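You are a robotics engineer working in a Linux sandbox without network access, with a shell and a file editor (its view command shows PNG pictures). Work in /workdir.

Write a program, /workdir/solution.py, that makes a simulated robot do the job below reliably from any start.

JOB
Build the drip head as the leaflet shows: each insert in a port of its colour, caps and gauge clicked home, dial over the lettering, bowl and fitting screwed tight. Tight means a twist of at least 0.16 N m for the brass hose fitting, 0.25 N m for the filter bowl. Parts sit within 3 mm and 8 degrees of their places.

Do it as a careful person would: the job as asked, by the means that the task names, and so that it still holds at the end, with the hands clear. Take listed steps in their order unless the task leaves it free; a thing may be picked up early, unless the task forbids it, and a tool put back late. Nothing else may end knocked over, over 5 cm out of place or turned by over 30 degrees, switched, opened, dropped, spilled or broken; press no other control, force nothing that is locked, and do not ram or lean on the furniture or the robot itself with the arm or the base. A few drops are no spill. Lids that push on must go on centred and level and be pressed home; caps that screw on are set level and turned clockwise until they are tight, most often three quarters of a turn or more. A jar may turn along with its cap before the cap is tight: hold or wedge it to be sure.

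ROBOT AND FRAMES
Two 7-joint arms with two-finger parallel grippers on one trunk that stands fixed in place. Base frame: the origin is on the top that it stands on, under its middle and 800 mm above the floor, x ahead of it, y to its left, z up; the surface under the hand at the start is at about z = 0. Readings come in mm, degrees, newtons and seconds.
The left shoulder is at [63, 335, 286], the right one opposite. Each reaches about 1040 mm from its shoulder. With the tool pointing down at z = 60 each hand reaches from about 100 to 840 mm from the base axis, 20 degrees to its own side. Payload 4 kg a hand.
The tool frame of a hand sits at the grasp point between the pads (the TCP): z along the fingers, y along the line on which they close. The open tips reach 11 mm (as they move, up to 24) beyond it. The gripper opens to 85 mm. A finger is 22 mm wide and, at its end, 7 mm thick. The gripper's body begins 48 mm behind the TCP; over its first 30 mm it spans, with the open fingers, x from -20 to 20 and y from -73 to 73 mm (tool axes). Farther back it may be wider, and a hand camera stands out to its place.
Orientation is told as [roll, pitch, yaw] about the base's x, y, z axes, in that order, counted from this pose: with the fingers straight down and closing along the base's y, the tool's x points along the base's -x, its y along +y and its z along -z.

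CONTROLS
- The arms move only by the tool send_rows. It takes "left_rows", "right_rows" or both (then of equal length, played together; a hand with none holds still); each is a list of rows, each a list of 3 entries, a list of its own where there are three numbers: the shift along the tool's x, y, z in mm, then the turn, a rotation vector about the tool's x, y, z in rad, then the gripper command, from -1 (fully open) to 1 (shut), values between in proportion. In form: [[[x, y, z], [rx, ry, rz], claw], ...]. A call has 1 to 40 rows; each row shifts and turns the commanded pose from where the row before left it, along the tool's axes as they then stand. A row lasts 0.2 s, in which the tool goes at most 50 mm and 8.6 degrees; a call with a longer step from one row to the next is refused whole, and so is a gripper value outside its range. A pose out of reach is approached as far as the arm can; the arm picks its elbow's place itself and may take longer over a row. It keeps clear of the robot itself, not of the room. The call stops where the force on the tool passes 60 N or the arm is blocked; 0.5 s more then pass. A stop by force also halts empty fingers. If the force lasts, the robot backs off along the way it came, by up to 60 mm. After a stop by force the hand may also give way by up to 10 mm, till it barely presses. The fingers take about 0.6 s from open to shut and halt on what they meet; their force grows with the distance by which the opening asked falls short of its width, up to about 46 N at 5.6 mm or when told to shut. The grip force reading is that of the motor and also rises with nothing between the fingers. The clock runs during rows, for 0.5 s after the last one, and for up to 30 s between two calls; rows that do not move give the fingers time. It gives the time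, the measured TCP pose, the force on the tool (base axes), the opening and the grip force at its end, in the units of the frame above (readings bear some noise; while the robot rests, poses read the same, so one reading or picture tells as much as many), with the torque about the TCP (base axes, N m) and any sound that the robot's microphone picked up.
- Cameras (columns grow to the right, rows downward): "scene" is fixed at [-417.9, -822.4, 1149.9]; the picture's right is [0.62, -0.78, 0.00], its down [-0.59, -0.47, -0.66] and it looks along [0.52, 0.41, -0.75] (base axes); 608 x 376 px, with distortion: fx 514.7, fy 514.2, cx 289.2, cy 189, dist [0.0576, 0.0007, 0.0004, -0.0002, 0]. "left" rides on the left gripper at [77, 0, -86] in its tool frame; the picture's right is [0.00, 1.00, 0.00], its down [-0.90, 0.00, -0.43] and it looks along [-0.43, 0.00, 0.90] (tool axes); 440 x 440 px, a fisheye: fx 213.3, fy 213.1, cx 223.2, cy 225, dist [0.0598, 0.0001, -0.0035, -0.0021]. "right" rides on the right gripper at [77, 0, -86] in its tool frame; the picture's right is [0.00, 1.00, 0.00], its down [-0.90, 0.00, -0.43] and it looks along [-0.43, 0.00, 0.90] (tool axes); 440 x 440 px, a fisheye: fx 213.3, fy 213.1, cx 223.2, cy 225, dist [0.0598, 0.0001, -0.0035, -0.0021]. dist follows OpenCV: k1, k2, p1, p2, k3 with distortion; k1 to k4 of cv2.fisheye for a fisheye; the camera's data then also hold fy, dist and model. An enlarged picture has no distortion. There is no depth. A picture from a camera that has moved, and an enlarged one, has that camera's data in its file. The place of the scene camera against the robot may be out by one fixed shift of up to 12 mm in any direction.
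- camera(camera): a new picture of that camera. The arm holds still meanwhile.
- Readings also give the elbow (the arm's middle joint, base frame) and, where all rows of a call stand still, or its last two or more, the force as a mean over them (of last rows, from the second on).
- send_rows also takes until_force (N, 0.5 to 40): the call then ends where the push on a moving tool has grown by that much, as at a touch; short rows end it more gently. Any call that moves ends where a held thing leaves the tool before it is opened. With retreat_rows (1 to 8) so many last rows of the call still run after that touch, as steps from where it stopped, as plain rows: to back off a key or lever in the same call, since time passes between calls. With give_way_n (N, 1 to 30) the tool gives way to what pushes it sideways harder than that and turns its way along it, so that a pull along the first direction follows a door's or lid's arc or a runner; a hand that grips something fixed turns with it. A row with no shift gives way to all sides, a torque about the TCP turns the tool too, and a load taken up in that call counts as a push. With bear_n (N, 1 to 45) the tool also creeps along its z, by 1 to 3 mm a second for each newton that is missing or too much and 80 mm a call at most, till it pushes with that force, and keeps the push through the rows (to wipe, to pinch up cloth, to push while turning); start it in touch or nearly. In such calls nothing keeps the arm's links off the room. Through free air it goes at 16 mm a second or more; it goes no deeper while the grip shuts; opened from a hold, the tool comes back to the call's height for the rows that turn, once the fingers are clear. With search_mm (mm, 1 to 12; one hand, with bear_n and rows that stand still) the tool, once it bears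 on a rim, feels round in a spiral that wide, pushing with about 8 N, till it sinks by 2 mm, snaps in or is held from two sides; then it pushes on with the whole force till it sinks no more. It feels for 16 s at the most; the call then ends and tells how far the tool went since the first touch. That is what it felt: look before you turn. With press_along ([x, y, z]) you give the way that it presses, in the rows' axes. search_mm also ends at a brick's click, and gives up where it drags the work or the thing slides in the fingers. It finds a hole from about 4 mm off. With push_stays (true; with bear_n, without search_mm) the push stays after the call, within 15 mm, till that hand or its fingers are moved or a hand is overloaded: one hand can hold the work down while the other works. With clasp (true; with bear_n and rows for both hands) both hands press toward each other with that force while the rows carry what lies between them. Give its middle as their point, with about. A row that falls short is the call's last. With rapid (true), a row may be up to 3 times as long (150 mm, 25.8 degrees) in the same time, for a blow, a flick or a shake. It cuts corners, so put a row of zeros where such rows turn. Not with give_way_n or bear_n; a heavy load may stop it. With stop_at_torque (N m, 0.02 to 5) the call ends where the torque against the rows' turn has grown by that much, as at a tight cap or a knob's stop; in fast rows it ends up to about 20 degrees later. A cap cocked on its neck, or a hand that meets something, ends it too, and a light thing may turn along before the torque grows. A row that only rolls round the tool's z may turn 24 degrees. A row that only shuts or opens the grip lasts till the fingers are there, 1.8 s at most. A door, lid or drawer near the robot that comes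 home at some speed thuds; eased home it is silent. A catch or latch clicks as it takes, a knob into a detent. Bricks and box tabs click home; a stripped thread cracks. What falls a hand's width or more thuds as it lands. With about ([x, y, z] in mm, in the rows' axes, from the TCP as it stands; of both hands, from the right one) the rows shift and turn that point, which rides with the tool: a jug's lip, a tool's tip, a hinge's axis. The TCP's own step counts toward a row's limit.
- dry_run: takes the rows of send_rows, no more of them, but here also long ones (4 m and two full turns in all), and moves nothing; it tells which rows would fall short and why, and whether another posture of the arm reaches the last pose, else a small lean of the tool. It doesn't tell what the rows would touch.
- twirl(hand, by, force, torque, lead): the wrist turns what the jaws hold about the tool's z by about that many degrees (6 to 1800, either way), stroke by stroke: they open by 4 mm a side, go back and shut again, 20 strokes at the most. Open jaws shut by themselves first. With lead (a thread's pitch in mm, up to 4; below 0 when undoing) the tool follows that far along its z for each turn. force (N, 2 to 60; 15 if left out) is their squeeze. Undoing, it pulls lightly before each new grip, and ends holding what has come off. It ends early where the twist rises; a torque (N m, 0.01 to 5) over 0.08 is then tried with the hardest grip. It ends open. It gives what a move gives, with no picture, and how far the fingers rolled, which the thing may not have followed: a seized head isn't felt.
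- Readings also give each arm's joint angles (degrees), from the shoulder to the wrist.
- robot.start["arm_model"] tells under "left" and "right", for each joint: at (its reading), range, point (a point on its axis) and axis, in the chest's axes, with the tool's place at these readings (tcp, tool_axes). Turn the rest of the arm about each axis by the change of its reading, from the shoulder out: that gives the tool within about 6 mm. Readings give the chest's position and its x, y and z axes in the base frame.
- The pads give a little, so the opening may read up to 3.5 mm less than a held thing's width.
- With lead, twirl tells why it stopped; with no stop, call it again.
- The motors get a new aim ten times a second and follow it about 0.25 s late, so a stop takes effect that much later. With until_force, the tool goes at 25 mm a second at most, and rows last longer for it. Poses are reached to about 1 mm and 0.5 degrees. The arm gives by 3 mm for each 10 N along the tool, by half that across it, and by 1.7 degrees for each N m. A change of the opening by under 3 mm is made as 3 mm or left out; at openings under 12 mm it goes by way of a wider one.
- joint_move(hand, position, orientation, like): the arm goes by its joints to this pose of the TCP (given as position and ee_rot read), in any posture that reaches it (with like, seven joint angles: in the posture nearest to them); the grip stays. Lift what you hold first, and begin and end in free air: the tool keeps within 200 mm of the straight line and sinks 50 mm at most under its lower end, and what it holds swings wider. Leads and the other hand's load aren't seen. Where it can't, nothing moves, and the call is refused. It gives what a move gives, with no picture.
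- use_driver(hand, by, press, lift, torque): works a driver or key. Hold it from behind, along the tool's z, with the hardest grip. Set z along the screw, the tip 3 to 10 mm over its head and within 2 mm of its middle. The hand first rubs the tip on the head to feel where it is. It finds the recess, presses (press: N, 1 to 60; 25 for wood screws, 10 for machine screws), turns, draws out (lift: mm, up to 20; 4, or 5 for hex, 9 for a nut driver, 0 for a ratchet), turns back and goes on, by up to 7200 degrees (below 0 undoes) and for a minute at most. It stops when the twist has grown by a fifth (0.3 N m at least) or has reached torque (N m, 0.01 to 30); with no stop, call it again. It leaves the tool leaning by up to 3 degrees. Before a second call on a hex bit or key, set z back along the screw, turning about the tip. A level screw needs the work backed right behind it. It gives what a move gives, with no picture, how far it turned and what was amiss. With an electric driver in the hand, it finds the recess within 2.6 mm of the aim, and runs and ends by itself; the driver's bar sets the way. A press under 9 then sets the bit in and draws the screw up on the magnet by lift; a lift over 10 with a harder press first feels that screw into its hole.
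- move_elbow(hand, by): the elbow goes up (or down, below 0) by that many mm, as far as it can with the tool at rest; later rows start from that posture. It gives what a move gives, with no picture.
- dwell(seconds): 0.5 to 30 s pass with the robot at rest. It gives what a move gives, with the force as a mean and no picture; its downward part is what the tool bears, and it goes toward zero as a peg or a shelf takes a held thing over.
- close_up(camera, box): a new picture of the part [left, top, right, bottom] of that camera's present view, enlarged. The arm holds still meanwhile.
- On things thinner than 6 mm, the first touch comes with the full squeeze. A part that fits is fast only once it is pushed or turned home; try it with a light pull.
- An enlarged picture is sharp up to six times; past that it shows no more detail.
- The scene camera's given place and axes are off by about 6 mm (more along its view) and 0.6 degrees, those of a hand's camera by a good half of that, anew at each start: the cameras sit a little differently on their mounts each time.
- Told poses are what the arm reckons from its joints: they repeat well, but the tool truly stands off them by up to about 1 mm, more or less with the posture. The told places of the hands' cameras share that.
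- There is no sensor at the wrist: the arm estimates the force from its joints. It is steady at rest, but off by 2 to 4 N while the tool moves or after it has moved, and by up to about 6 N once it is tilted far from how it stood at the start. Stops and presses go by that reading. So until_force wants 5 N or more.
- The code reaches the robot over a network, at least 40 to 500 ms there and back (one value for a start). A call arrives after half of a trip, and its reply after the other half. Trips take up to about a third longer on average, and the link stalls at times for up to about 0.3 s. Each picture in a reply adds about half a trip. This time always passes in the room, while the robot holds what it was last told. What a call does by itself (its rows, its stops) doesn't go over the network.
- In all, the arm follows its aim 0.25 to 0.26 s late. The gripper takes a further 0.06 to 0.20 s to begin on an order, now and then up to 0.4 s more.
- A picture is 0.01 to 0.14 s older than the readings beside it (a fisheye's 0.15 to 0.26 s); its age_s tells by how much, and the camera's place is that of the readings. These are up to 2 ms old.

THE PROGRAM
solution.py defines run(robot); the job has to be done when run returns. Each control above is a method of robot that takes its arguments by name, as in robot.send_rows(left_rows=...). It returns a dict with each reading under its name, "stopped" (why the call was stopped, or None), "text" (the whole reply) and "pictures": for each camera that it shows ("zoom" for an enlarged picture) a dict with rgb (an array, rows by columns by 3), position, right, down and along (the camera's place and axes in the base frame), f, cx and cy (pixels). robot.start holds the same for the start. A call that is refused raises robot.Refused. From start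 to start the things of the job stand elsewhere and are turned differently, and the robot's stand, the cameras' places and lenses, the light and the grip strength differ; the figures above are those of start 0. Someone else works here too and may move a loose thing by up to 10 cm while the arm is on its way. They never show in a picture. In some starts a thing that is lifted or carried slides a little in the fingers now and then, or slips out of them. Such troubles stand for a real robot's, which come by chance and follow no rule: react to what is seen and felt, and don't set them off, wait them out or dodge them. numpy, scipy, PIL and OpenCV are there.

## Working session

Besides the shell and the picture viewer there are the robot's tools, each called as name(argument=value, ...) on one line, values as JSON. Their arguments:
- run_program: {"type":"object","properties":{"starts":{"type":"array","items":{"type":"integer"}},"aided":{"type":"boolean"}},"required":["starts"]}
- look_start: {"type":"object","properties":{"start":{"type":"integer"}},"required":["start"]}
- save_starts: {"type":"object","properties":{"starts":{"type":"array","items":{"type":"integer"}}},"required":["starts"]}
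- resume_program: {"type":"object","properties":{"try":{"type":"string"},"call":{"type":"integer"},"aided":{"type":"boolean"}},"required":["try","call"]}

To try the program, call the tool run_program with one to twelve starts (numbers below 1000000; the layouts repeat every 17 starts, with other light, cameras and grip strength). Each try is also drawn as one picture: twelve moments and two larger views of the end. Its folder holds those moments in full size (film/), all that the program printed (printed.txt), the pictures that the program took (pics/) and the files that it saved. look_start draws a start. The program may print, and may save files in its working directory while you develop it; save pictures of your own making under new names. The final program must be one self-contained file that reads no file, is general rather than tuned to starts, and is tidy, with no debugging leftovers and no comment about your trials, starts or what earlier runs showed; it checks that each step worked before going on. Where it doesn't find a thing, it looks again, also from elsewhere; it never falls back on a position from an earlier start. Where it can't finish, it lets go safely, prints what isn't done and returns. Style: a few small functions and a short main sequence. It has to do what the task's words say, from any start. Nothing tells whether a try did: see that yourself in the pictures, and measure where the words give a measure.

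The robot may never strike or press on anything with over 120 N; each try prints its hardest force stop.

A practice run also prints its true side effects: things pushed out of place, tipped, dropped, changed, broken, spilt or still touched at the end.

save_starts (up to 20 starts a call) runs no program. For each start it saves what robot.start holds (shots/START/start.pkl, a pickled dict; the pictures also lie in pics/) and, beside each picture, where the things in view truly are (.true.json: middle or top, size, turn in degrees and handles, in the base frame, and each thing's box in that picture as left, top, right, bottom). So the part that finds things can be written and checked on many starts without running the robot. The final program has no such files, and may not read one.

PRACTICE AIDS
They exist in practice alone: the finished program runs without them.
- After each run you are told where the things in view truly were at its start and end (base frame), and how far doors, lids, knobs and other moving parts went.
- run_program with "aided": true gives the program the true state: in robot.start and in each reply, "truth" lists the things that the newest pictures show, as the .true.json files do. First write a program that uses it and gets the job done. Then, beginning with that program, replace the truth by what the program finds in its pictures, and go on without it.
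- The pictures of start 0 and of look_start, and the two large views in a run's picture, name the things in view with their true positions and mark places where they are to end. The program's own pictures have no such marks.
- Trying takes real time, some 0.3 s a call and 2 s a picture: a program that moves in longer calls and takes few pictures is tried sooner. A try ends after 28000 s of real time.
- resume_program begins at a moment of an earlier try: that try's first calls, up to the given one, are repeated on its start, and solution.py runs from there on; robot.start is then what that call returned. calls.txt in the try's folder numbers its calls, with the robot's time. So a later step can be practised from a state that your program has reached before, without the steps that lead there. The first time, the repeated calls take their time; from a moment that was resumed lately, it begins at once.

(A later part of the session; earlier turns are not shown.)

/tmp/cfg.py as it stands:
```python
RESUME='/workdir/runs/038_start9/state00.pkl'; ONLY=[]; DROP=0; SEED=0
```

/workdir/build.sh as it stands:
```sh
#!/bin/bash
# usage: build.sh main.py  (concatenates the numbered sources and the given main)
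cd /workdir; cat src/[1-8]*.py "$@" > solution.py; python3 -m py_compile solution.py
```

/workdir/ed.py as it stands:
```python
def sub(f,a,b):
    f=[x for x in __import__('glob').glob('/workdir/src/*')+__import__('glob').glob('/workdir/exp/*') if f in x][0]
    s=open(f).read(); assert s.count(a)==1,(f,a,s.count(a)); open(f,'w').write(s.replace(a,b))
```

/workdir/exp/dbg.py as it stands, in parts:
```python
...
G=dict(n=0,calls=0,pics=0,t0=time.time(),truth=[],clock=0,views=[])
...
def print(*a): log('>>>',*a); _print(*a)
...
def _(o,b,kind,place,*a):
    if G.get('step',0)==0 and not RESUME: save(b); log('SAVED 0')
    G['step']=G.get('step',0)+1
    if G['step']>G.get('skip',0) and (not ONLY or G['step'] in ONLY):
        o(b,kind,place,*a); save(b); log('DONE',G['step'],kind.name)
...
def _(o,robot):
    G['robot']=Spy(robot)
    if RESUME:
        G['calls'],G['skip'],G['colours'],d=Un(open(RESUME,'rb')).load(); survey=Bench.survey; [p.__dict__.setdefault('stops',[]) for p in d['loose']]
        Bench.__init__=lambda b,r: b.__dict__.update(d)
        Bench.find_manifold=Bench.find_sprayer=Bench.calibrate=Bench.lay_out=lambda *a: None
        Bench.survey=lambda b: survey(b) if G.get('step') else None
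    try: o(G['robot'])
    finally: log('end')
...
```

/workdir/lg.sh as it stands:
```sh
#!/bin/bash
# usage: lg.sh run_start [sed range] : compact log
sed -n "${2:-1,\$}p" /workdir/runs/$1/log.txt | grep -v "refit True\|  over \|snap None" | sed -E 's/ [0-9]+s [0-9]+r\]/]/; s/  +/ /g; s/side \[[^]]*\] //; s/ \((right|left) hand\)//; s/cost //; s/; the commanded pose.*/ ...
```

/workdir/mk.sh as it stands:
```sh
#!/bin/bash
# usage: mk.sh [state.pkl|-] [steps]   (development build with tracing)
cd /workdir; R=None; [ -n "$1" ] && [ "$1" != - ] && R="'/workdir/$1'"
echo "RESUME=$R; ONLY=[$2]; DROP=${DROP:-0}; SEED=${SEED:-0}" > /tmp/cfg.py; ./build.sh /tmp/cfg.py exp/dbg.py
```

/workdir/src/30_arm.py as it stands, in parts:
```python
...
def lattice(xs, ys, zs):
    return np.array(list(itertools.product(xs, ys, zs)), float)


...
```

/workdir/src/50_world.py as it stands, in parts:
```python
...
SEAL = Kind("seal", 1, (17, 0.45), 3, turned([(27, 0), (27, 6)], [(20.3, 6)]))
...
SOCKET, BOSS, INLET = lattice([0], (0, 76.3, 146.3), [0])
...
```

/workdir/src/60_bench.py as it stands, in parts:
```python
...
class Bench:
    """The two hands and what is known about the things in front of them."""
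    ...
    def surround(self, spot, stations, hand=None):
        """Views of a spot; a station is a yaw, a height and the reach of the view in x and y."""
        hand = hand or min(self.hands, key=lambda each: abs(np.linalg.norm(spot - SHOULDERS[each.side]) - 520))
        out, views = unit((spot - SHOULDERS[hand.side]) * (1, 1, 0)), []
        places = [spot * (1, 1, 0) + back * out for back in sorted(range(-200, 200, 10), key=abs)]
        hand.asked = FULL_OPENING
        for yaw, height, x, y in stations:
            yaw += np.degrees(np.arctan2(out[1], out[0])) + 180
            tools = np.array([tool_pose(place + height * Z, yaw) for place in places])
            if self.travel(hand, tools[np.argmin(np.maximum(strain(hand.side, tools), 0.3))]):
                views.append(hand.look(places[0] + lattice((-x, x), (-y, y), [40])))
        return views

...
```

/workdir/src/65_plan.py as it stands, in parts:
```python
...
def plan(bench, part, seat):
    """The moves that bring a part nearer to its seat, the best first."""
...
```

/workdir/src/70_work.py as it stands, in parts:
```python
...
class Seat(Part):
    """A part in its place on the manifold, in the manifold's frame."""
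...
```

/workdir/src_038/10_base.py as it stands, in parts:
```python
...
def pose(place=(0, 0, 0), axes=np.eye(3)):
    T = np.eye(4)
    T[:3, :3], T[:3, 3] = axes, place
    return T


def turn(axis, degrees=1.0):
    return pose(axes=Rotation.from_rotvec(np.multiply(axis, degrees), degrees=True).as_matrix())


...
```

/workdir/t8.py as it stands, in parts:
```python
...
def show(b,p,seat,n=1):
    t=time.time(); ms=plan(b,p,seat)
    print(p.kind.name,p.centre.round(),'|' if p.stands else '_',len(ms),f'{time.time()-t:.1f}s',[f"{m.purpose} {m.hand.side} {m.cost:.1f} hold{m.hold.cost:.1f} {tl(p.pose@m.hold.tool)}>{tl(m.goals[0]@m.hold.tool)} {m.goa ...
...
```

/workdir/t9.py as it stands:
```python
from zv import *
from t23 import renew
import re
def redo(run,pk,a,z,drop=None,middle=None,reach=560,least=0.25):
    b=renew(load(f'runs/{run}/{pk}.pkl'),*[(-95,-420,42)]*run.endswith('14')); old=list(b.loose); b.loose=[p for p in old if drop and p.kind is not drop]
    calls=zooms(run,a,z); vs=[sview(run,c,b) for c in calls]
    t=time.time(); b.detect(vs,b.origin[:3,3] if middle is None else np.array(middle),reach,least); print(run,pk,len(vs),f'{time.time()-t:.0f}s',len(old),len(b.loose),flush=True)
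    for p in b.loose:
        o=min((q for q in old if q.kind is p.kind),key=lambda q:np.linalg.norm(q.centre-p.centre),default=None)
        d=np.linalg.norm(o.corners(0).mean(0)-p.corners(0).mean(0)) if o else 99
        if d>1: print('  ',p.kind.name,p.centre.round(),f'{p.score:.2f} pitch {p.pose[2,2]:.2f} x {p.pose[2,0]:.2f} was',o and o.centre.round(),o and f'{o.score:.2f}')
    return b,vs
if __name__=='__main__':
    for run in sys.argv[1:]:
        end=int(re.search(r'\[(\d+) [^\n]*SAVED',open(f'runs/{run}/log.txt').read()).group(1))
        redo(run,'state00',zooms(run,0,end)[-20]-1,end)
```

```bash
cd /workdir && cat > t27.py <<'EOF'
from t9 import *
from t8 import show
b2,vs2=redo('038_start11','miss0147',134,147,SEAL,(298,60,0),150,0.42)
p=[p for p in b2.loose if p.kind is SEAL][0]
show(b2,p,Seat(SEAL,BOSS),4)
ms=plan(b2,p,Seat(SEAL,BOSS))
print(p.pose.round(2))
for m in ms[:3]: print((p.pose@m.hold.tool).round(2))
EOF
python3 t27.py
```

```text
038_start11 miss0147 4 1s 17 18
   seal [297.  86.  68.] 0.85 pitch 0.72 x -0.01 was None None
seal [297.  86.  68.] _ 21 0.2s ['seat left 25.6 hold0.7 t37uy104>t7dy46 [297.  65.]', 'seat left 26.4 hold0.7 t37dy-76>t7uy-134 [297.  65.]', 'seat left 26.8 hold1.4 t57uy73>t14uy-134 [297.  65.]', 'seat right 26.8 hold0.7 t37uy76>t7dy-134 [297.  65.]']
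[[ 1.0000e+00 -0.0000e+00  1.0000e-02  2.9675e+02]
 [-0.0000e+00  7.2000e-01  6.9000e-01  8.3710e+01]
 [-1.0000e-02 -6.9000e-01  7.2000e-01  6.5570e+01]
 [ 0.0000e+00  0.0000e+00  0.0000e+00  1.0000e+00]]
[[ 2.6000e-01 -9.7000e-01 -4.0000e-02  2.9758e+02]
 [-7.8000e-01 -1.8000e-01 -6.0000e-01  9.6440e+01]
 [ 5.7000e-01  1.8000e-01 -8.0000e-01  8.2570e+01]
 [ 0.0000e+00  0.0000e+00  0.0000e+00  1.0000e+00]]
[[-2.6000e-01  9.7000e-01 -4.0000e-02  2.9758e+02]
 [ 7.8000e-01  1.8000e-01 -6.0000e-01  9.6440e+01]
 [-5.7000e-01 -1.8000e-01 -8.0000e-01  8.2570e+01]
 [ 0.0000e+00  0.0000e+00  0.0000e+00  1.0000e+00]]
[[-2.5000e-01 -9.7000e-01 -7.0000e-02  2.9823e+02]
 [-5.1000e-01  1.9000e-01 -8.4000e-01  1.0152e+02]
 [ 8.2000e-01 -1.7000e-01 -5.4000e-01  7.7070e+01]
 [ 0.0000e+00  0.0000e+00  0.0000e+00  1.0000e+00]]
```

```bash
cd /workdir && python3 - <<'EOF'
from ed import sub
sub('dbg.py',"if G['step']>G.get('skip',0) and (not ONLY or G['step'] in ONLY):","if G['step'] in ONLY or not ONLY and G['step']>G.get('skip',0):")
sub('dbg.py',"survey=Bench.survey;","d.setdefault('sprayer',[]); survey=Bench.survey;")
EOF
./mk.sh runs/038_start11/miss0147.pkl 1; sed -n 146,149p runs/038_start11/calls.txt | cut -c1-150
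```

```text
146 291.6 s send_rows
147 291.8 s close_up
148 293.1 s send_rows
149 293.9 s send_rows
```

resume_program(try="038_start11", call=147, aided=true)

```text
start 11: the program ran to its end; ended at 776 s after 294 calls; force stops 0; side effects: none; picture: runs/041_start11/film.png
truly, at the start (base frame, mm): red flow insert middle [369.0, -393.0, 14.0], turned 24.0 degrees; green flow insert middle [335.0, -317.0, 27.0], turned -153.0 degrees; blue flow insert middle [151.0, -268.0, 14.0], turned 11.0 degrees; blue flow insert middle [249.0, -331.0, 27.0], turned -20.0 degrees; red flow insert middle [381.0, -252.0, 27.0], turned -127.0 degrees; green flow insert middle [386.0, -202.0, 27.0], turned -146.0 degrees; inlet strainer middle [249.0, 282.0, 27.0], turned 98.0 degrees; orange seal middle [298.0, 295.0, 24.0], turned -90.0 degrees; filter screen middle [145.0, 185.0, 25.0], turned -43.0 degrees; barbed cap middle [205.0, -35.0, 37.0], turned -90.0 degrees; barbed cap middle [217.0, 172.0, 27.0], turned -163.0 degrees; barbed cap middle [263.0, -227.0, 27.0], turned -98.0 degrees; barbed cap middle [194.0, -409.0, 14.0], turned -13.0 degrees; barbed cap middle [254.0, -274.0, 27.0], turned -23.0 degrees; barbed cap middle [155.0, -330.0, 14.0], turned 82.0 degrees; brass hose fitting middle [220.0, 326.0, 30.0], turned 44.0 degrees
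truly, at the end (base frame, mm): red flow insert middle [369.0, -393.0, 14.0], turned 24.0 degrees; green flow insert middle [335.0, -317.0, 27.0], turned -153.0 degrees; blue flow insert middle [151.0, -268.0, 14.0], turned 11.0 degrees; blue flow insert middle [249.0, -331.0, 27.0], turned -20.0 degrees; red flow insert middle [381.0, -252.0, 27.0], turned -127.0 degrees; green flow insert middle [386.0, -202.0, 27.0], turned -146.0 degrees; inlet strainer middle [249.0, 282.0, 27.0], turned 98.0 degrees; orange seal middle [298.0, 68.0, 52.0], turned -140.0 degrees; filter screen middle [145.0, 185.0, 25.0], turned -43.0 degrees; barbed cap middle [205.0, -35.0, 37.0], turned -90.0 degrees; barbed cap middle [217.0, 169.0, 27.0], turned -76.0 degrees; barbed cap middle [264.0, -229.0, 27.0], turned -57.0 degrees; barbed cap middle [194.0, -409.0, 14.0], turned -13.0 degrees; barbed cap middle [255.0, -277.0, 27.0], turned -70.0 degrees; barbed cap middle [155.0, -330.0, 14.0], turned 82.0 degrees; brass hose fitting middle [222.0, 327.0, 30.0], turned 16.0 degrees
Trying again: neither hand gets at the seal.
```

```bash
cd /workdir && ./lg.sh 041_start11 | grep -av "found [^s]" | cut -c1-220
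```

```text
[211] found seal [296.6 83.5 52. ] | 0.69 err [-1.4 -4.5 -17. ] tilt 43
[211] found screen [144.8 185.3 24.9] | 0.65 err [-0.2 0.3 -0.1] tilt 0
[211] found strainer [248.8 282.1 27. ] | 0.72 err [-0.2 0.1 0. ] tilt 0
[211] noway 0 0 
[211] >>> Trying again: neither hand gets at the seal.
[226] seated False 4 [18.] z41.7 a33 err [4.6 -19.6 -24.7] tilt 43 #2
[239] found seal [297.1 86.1 68.3] _ 0.74 err [-0.9 -1.9 -0.7] tilt 43
[242] unwind right None
[244] seal [297.1 86.1 68.3] seat left 23.5 (#0, dry 0) t37uy104 > t7dy45 w26 r19
[245] inspect True n1 0.82 moved 1.7 err [0.2 -1.1 -0.6] tilt 43 #7
[249] feel False went 45.5/45 F [1.6 2.6 -1.2]
[260] seated True 1 [88.] z60.8 a20 err [-0.2 0.2 -0.4] tilt 21 #9
[275] seated True 4 [95.] z61.5 a21 err [-1.7 -2.2 0.3] tilt 21 #11
[287] ! None stopped in row 3: the held thing left the tool
[288] press rightt0y-130 78.3:1 74.9:4 74.2:13 72.2:16 69.1:19 63.2:11 [0.6 -0.8 11.3] err [1.9 -3.7 -13. ] tilt 14
[300] seated True 4 [95.] z61.9 a14 err [-1.5 -2.1 -0.2] tilt 14 #14
[311] ! None stopped in row 3: the held thing left the tool
[312] press rightt1y-131 77.8:-0 72.9:0 71.9:10 70.4:15 69.9:19 62.4:9 [-0.3 0.4 9.4] err [1.2 -3.5 -13. ] tilt 14
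[324] seated True 4 [95.] z61.7 a14 err [-1.4 -2.2 -0.5] tilt 14 #17
[332] press rightt0y-134 78.2:0 72.8:1 67.5:1 [-1.6 0.7 0.6] err [-3. -2.1 -14. ] tilt 1
[344] seated True 4 [95.] z62.2 a0 err [-1.5 -1.4 -0.8] tilt 1 #20
[357] press rightt0y104 71.3:1 67.0:2 66.8:7 65.2:9 63.5:10 [-0.1 0.7 9.9] err [-1.1 -1.9 -10. ] tilt 1
[365] press rightt0y14 71.3:-1 65.9:-0 64.4:-0 [-1.2 1.4 -0.2] err [-1.1 -1.9 -10. ] tilt 0
[373] press rightt0y104 68.0:1 63.9:4 63.2:10 60.3:10 [-2.7 0. 10. ] err [-2.1 -1.9 -6. ] tilt 0
[381] press rightt0y14 67.7:-0 62.8:0 60.4:4 [-1.7 0.2 3.5] err [-2.1 -1.9 -6. ] tilt 0
[390] press rightt0y104 63.1:1 60.2:5 58.7:11 55.6:12 [-2.5 0.4 12.1] err [-2.1 -1.9 -2. ] tilt 0
[398] press rightt0y14 63.2:-0 58.5:-0 56.1:-0 [-1. 0.5 -0.2] err [-2.1 -1.9 -2. ] tilt 0
[411] ! None stopped in row 4: the held thing left the tool
[412] press rightt0y104 59.3:-0 55.6:3 55.3:10 53.6:15 53.5:18 53.4:21 53.3:23 53.2:27 [-2.9 -3.3 27. ] err [-2.1 -1.9 -0. ] tilt 0
[425] ! None stopped in row 4: the held thing left the tool
[426] press rightt0y14 58.7:-1 54.2:2 54.1:7 54.0:11 53.9:16 53.8:20 53.7:23 53.6:28 [-5.4 -2. 27.8] err [-2.1 -1.9 -0. ] tilt 0
[439] seated True 4 [92.] z48.7 a0 err [-1.2 -1.6 -0.3] tilt 0 #23
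[439] DONE 1 seal
[441] end
```

```bash
cd /workdir && ./build.sh && for n in 100 105 110 120; do echo $n $(awk -v n=$n 'length>n' solution.py | wc -l); done; awk 'length>105 {print FILENAME":"FNR": "$0}' src/*.py | cut -c5- ; python3 -m pyflakes solution.py 2>&1 | head
```

```text
100 109
105 71
110 45
120 7
30_arm.py:201:                 self.note(self.robot.joint_move(hand=self.side, position=place, orientation=[0, 0, yaw], like=EASY_POSTURE))
30_arm.py:249:         """Goes over the obstacles to a pose from which those in `then` are in reach; tells whether it got there."""
30_arm.py:252:         heights = sorted({max(min(self.aim[2, 3], goal[2, 3]), height) for height in (0, 150, 200, 260, 340)})
30_arm.py:264:         alike = np.linalg.norm(tools[:, None] - np.reshape(self.failures, (-1, 4, 4)), axis=2) < (0.6, 0.6, 0.4, 40)
40_sight.py:23:         self.light = ndimage.maximum_filter(self.soft.max(-1), int(45 * self.scale(self.target(20)))).clip(1)
50_world.py:18:         self.marks = lattice((-0.4 * self.radius, 0.4 * self.radius), (-0.4 * self.radius, 0.4 * self.radius),
50_world.py:22:         self.bars = [(frame @ pose((body[0] + body[-1]) / 2 * Z), (body[-1] - body[0]) / 2, 2 * self.radius)]
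50_world.py:27:             self.bars.append((pose(self.height / 2 * Z) @ turn(Y, 90) @ turn(Z, 90), max(profile[-1][0], 3), self.height))
50_world.py:39:         groups = [[turn(Z, h) for h in standing], [self.lying(h) for h in lying], [turn(Z, h) @ on_rim for h in lying]]
50_world.py:85: TOOLS = [rod((22, 578, 0), (22, 578, 60), 46), box((-102, 497, 0), (-68, 600, 35)), box((-130, 570, 0), (-40, 790, 45))]
55_find.py:45:              (lattice((-6, 0, 6), (-56, -46), [218]), orange, 1), (lattice((-6, 6), (-62, -40), [218]), orange, -0.5)]
55_find.py:72:         gaps = [(view.pixels(carry(T, points)) - pixels).ravel() / scale for view, points, pixels, scale in seen]
55_find.py:129:             scores.append(view.agreement(points, normals, 0.4, patch(0.5, 0.5)).max() * min(1, 0.2 + 1.3 * colour))
55_find.py:138:     T = shifted(kind.shape, [nudge(frame, a * np.eye(6)[5]) @ T for a in turns], views, patch(reach, 1), screens)
55_find.py:151:     T = shifted(kind.shape, [nudge(frame, (0, 0, 0, *tilt)) @ part.pose for tilt in tilts], views, shifts, screens, 1.0)
55_find.py:152:     T = refine(kind.shape, T, views, pose(Part(kind, T).centre), (5, 5, 5, 8, 8, 8), screens, (4, 3, 3, 2, 1.2, 0.8))
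55_find.py:216:         about = nearby(screens, np.concatenate([np.linspace(spots[i], v.camera[:3, 3], 12) for v in near]), 70)
55_find.py:228:     fits = [refine(kind.shape, start, [view], tool, (0.3, 0.2, 2, 0.3, 1, 0.3), screens) for start in (T, slid)]
60_bench.py:13:         self.scenery = TRUNK + [box((100, -900, -100), (900, 900, 240)), box((450, -900, 0), (900, 900, 300))]
60_bench.py:27:         built = MANIFOLD.solids + [BLOCK] + [solid for seat in self.fitted if seat is not but for solid in seat.solids]
60_bench.py:68:         hand = hand or min(self.hands, key=lambda each: abs(np.linalg.norm(spot - SHOULDERS[each.side]) - 520))
60_bench.py:96:         self.sprayer = find_sprayer(self.surround(place, [(yaw, 330, 130, 130) for yaw in ALL_ROUND]), place)
60_bench.py:112:         frame, screens = self.manifold @ pose(place + DECK * Z), [*screens, *placed(self.manifold, shape.solids)]
60_bench.py:126:             views = self.surround(carry(self.manifold, [place])[0], [(yaw, 210, 50, 50) for yaw in ALL_ROUND])
60_bench.py:141:             spots = carry(self.origin, lattice(np.arange(-480, 260, kind.step), np.arange(-590, 700, kind.step), [0]))
60_bench.py:143:         spots = ground(spots[sum((view.shows(spots) for view in views), np.zeros(len(spots))) > 0], self.floors)
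60_bench.py:144:         return spots if kind is GAUGE and standing else spots[distance(spots + 8 * Z, self.obstacles()) > 4]
60_bench.py:158:                 free = part.kind is SEAL or distance(part.centre, self.obstacles()) > min(part.kind.radius / 2, 8)
60_bench.py:159:                 if part.score > least and self.missing(part.kind) and free and not any(map(part.overlaps, self.loose)):
60_bench.py:185:         part = max(parts, key=lambda part: 100 * bool(part.stops) + 50 * part.score - 30 * self.doubts(part)
65_plan.py:21:     """The ways to take a part across its main bar or, as a makeshift, its other ones; as deep as the floor allows."""
65_plan.py:24:             yield Hold(tool_pose((0, 0, 0), yaw) @ turn(Y, lean) @ pose(-tip_reach(46) * Z), 26, 19, abs(lean) / 10)
65_plan.py:31:         offsets = patch(12, 3)[:, [0, 2, 1]] if makeshift else lattice([0], [0], np.linspace(-half, half, 7))
65_plan.py:33:         for (heading, extra), lean in itertools.product(headings if makeshift else [(h, 0) for h in HEADINGS], range(0, 360, 10)):
65_plan.py:46:     return [pose(up / up[2] * max(0, depth + 1.5)) @ tool for tool, depth in zip(tools, depths[..., 2].max(1))]
65_plan.py:50:     """How poor a hold is whose line of touch has these points, a millimetre apart, told from the tips."""
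65_plan.py:64:     load = np.max([strain(hand.side, T) for T in (tools, tools @ pose(-HOVER * Z), raised(tools, 60))], axis=0)
65_plan.py:74:     near = np.minimum(clearance(tools, fingers, obstacles), clearance(tools, finger_points(opening), own))
65_plan.py:76:     far = np.minimum(clearance(tools, body, obstacles + floors), clearance(raised(tools, 50), body[::2], obstacles))
65_plan.py:93:     """For each spot, how awkward it is for the better arm to go straight down both there and at the seat."""
65_plan.py:95:     efforts = [np.min([effort(hand, places @ turn(Z, yaw) @ DOWN) for yaw in ALL_ROUND], axis=0) for hand in bench.hands]
65_plan.py:102:     spots = ground(carry(bench.origin, lattice(np.arange(-210, 100, 10), np.arange(-450, 450, 15), [0])), floors)
65_plan.py:103:     level = np.all([ground(spots + p, floors)[:, 2] == spots[:, 2] for p in circle(size + 4, 0, size / 2)[0]], axis=0)
65_plan.py:106:     room = np.where(spots[:, 2] > 1, room, np.minimum(room, distance(spots, placed(bench.origin, [BOARD])) - size))
65_plan.py:107:     headroom = np.min([distance(spots + height * Z, bench.obstacles(part)) for height in (180, 260)], axis=0)
65_plan.py:118:         if upright(hold.tool) and abs((rest @ hold.tool)[2, 1]) < 0.1 and (part.kind is not GAUGE or hold.fits(GAUGE)):
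65_plan.py:137:         return way / 400 + sum(4 + 3 * (np.linalg.norm((goals[:, :3, 3] - stop)[:, :2], axis=1) < 60) for stop in part.stops)
65_plan.py:141:         later = plumb_effort(bench, np.array(spots)[:, :3, 3] + kind.middle * Z, place[:3, 3] + kind.middle * Z)
65_plan.py:164:         costs = risk(tools, width, room, bench.obstacles(part), bench.floors, part.solids) + [hold.cost for hold in alike]
65_plan.py:166:             totals = costs + effort(hand, tools) + 0.3 * (np.linalg.norm(hand.aim[:3, 3] - part.centre) > 400)
65_plan.py:169:     hard = bench.doubts(part) or all(total > 6 for total, _, _ in found) or part.kind is GAUGE and not part.stands
70_work.py:27:     """Adds a close look to the views of a part and corrects its pose; tells whether the hand is still over it."""
70_work.py:34:     if seen.score < 0.4 or hand.aim is hover and likeness(part.kind, seen.pose, views[-1:], screens) < 0.3:
70_work.py:47:         if len(tried) < 12 and not any(h is hand and np.allclose(T[:3, :3], tool[:3, :3], atol=0.2) for h, T in tried):
70_work.py:56:     """Chooses a move, and chooses again as long as a close look finds the part otherwise than thought."""
70_work.py:126:     """Lowers the held part into its seat and lets go; where it meets the rim, it is tried a little aside."""
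70_work.py:130:         view = check_grasp(move, part, carry(bench.manifold, seat.place + lattice((-28, 28), (-28, 28), [55])))
70_work.py:131:         if not bench.refit([view], seat.place, Part(part.kind, hand.pose @ move.grasp).solids) and not seat.examined:
70_work.py:134:         tool = pose(along * sight + across * np.cross(Z, sight)) @ bench.manifold @ goal @ np.linalg.inv(move.grasp)
70_work.py:146:     """Whether the views show a part in the seat. The seal may lie askew on its boss; its pose is noted."""
70_work.py:209:     risks = risk(raised(poses, 8), opening, 2, bench.obstacles(seat) + [*avoid], bench.floors).clip(0, 20) + extras
70_work.py:210:     options = [(cost + 2 * (np.linalg.norm((hand.aim - T)[:3, 3]) > 200) + np.linalg.norm((hand.aim - T)[:3, :3]) / 5,
70_work.py:212:                for cost, T, tool in zip(effort(hand, poses) + hand.wariness(poses) + risks, poses, tools)]
70_work.py:217:             view = hand.look(carry(bench.manifold, place + lattice((-45, 45), (-45, 45), (DECK, tool[2, 3]))))
70_work.py:226:     tools = [tool_pose(seat.place + height * Z, yaw) @ turn(Y, lean) @ pose((-11 * np.sign(lean), 0, -tip_reach(opening)))
70_work.py:228:     return stand_over(bench, bench.hands, seat, tools, opening, extras=np.tile(np.abs(leans), len(yaws)) / 3)
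70_work.py:232:     """Presses down from `start` over a pose, till it is there, a click comes or the force is at the limit.
70_work.py:272:     hand, tool = tips_over(bench, seat, seat.centre[2] + 3, opening, [0], yaw + np.array([80, 90, 100, -80, -90, -100]))
70_work.py:279:     crosswise = [T for T in (tool @ turn(Z, 90), tool @ turn(Z, -90)) if hand.reaches([raised(T, 30), T])]
70_work.py:313:     tools = [tool_pose(PORTS[[0, 1, 3, 4]].mean(0) + (DECK + 3) * Z, yaw, (x, y, 0)) @ pose(-tip_reach(0) * Z)
70_work.py:334:     tools = [tool_pose(seat.place + (seat.rest + depth + tip_reach(opening)) * Z, yaw) for yaw in HEADINGS]
python3.13: No module named pyflakes
```

```bash
cd /workdir && cp -r src src_041 && sed -i 's/np\.linalg\.norm/norm/g; s/np\.linalg\.inv/inv/g' src/*.py && python3 - <<'EOF'
from ed import sub
sub('10_','import numpy as np\n','import numpy as np\nfrom numpy.linalg import inv, norm\n')
sub('10_','X, Y, Z = np.eye(3)\n','X, Y, Z = np.eye(3)\nFLAT = X + Y\n')
sub('10_','''def carry(T, points):''','''def pivoted(T, frame, axis, angles):
    """The pose T, turned by each of the angles about an axis of another frame."""
    return [frame @ turn(axis, a) @ inv(frame) @ T for a in angles]


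def carry(T, points):''')
sub('10_','''def swing(a, b):''','''def compass(direction):
    """The angle of a direction about z, counted from x."""
    return np.degrees(np.arctan2(direction[..., 1], direction[..., 0]))


def swing(a, b):''')
sub('10_','''def rod(start, end, radius):''','''def lattice(xs, ys, zs):
    return np.array(list(itertools.product(xs, ys, zs)), float)


def patch(reach, step):
    """A level square of points round the origin."""
    line = np.arange(-reach, reach + step / 2, step)
    return lattice(line, line, [0])


def corners(x, y, heights):
    """The corners of a rectangle of those half sizes round the z axis, at each of the heights."""
    return lattice((-x, x), (-y, y), heights)


def rod(start, end, radius):''')
sub('10_','"""A solid cylinder: its pose, half length and radius."""','"""A solid cylinder: its pose, radius and half length."""')
sub('30_','''def lattice(xs, ys, zs):
    return np.array(list(itertools.product(xs, ys, zs)), float)


''','')
sub('40_','''

def patch(reach, step):
    line = np.arange(-reach, reach + step / 2, step)
    return lattice(line, line, [0])
''','')
EOF
sed -i 's/\* (1, 1, 0)/* FLAT/g' src/*.py; grep -n "corners" src/*.py | cut -c1-150; awk 'length>100 {print FILENAME":"FNR": "$0}' src/[1-4]*.py | cut -c5-
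```

```text
src/10_base.py:82:def corners(x, y, heights):
src/10_base.py:83:    """The corners of a rectangle of those half sizes round the z axis, at each of the heights."""
src/30_arm.py:184:        corners = np.concatenate([middle - half, middle + half]).round().astype(int)
src/30_arm.py:185:        reply = self.robot.close_up(camera=self.side, box=corners.tolist())
src/55_find.py:112:    def corners(self, margin):
src/55_find.py:113:        """The corners of a box round it."""
src/65_plan.py:43:    corners = carry(tools, tips)
src/65_plan.py:44:    depths = ground(corners.reshape(-1, 3), floors).reshape(corners.shape) - corners
src/70_work.py:29:    views.append(hand.look(part.corners(22)))
src/70_work.py:37:    error = norm(seen.corners(0) - part.corners(0), axis=1).max()
src/70_work.py:77:    hand.load = Part(part.kind, move.grasp).corners(0)
src/70_work.py:101:    view = hand.look(np.vstack([held.corners(12), also]))
src/70_work.py:164:        if not is_seated(bench, seat, [move.hand.look(part.corners(25))]):
30_arm.py:45:              for r, z in ((38, 100), (38, 130), (39, 165), (39, 200), (42, 240), (55, 280), (58, 325))]
30_arm.py:197:                 self.note(self.robot.joint_move(hand=self.side, position=place, orientation=[0, 0, yaw], like=EASY_POSTURE))
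30_arm.py:208:         """Ways from one pose to another at a height, round the shoulder; the least wound one first."""
30_arm.py:234:         """The tool pose or, where something overhangs it, one beside it from which the hand can rise."""
30_arm.py:240:             if self.gaps([tool, *(raised(aside, h) for h in (0, rise / 2, rise))], solids).min() > least:
30_arm.py:245:         """Goes over the obstacles to a pose from which those in `then` are in reach; tells whether it got there."""
30_arm.py:248:         heights = sorted({max(min(self.aim[2, 3], goal[2, 3]), height) for height in (0, 150, 200, 260, 340)})
30_arm.py:249:         for (least, most), height, bulge in itertools.product(((12, np.inf), (5, 12)), heights, (0, 70)):
30_arm.py:260:         alike = norm(tools[:, None] - np.reshape(self.failures, (-1, 4, 4)), axis=2) < (0.6, 0.6, 0.4, 40)
40_sight.py:23:         self.light = ndimage.maximum_filter(self.soft.max(-1), int(45 * self.scale(self.target(20)))).clip(1)
40_sight.py:56:         dx, dy = (cv2.Sobel(tone, -1, *order, ksize=1, scale=blur / 2) for order in ((1, 0), (0, 1)))
40_sight.py:69:         hue = cv2.cvtColor(rgb.reshape(1, -1, 3), cv2.COLOR_RGB2HSV)[0, :, 0].reshape(saturation.shape)
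40_sight.py:84:             seen = self.shows(points, 3) & ~hidden(points, self.camera[:3, 3], self.fingers + screens)
```

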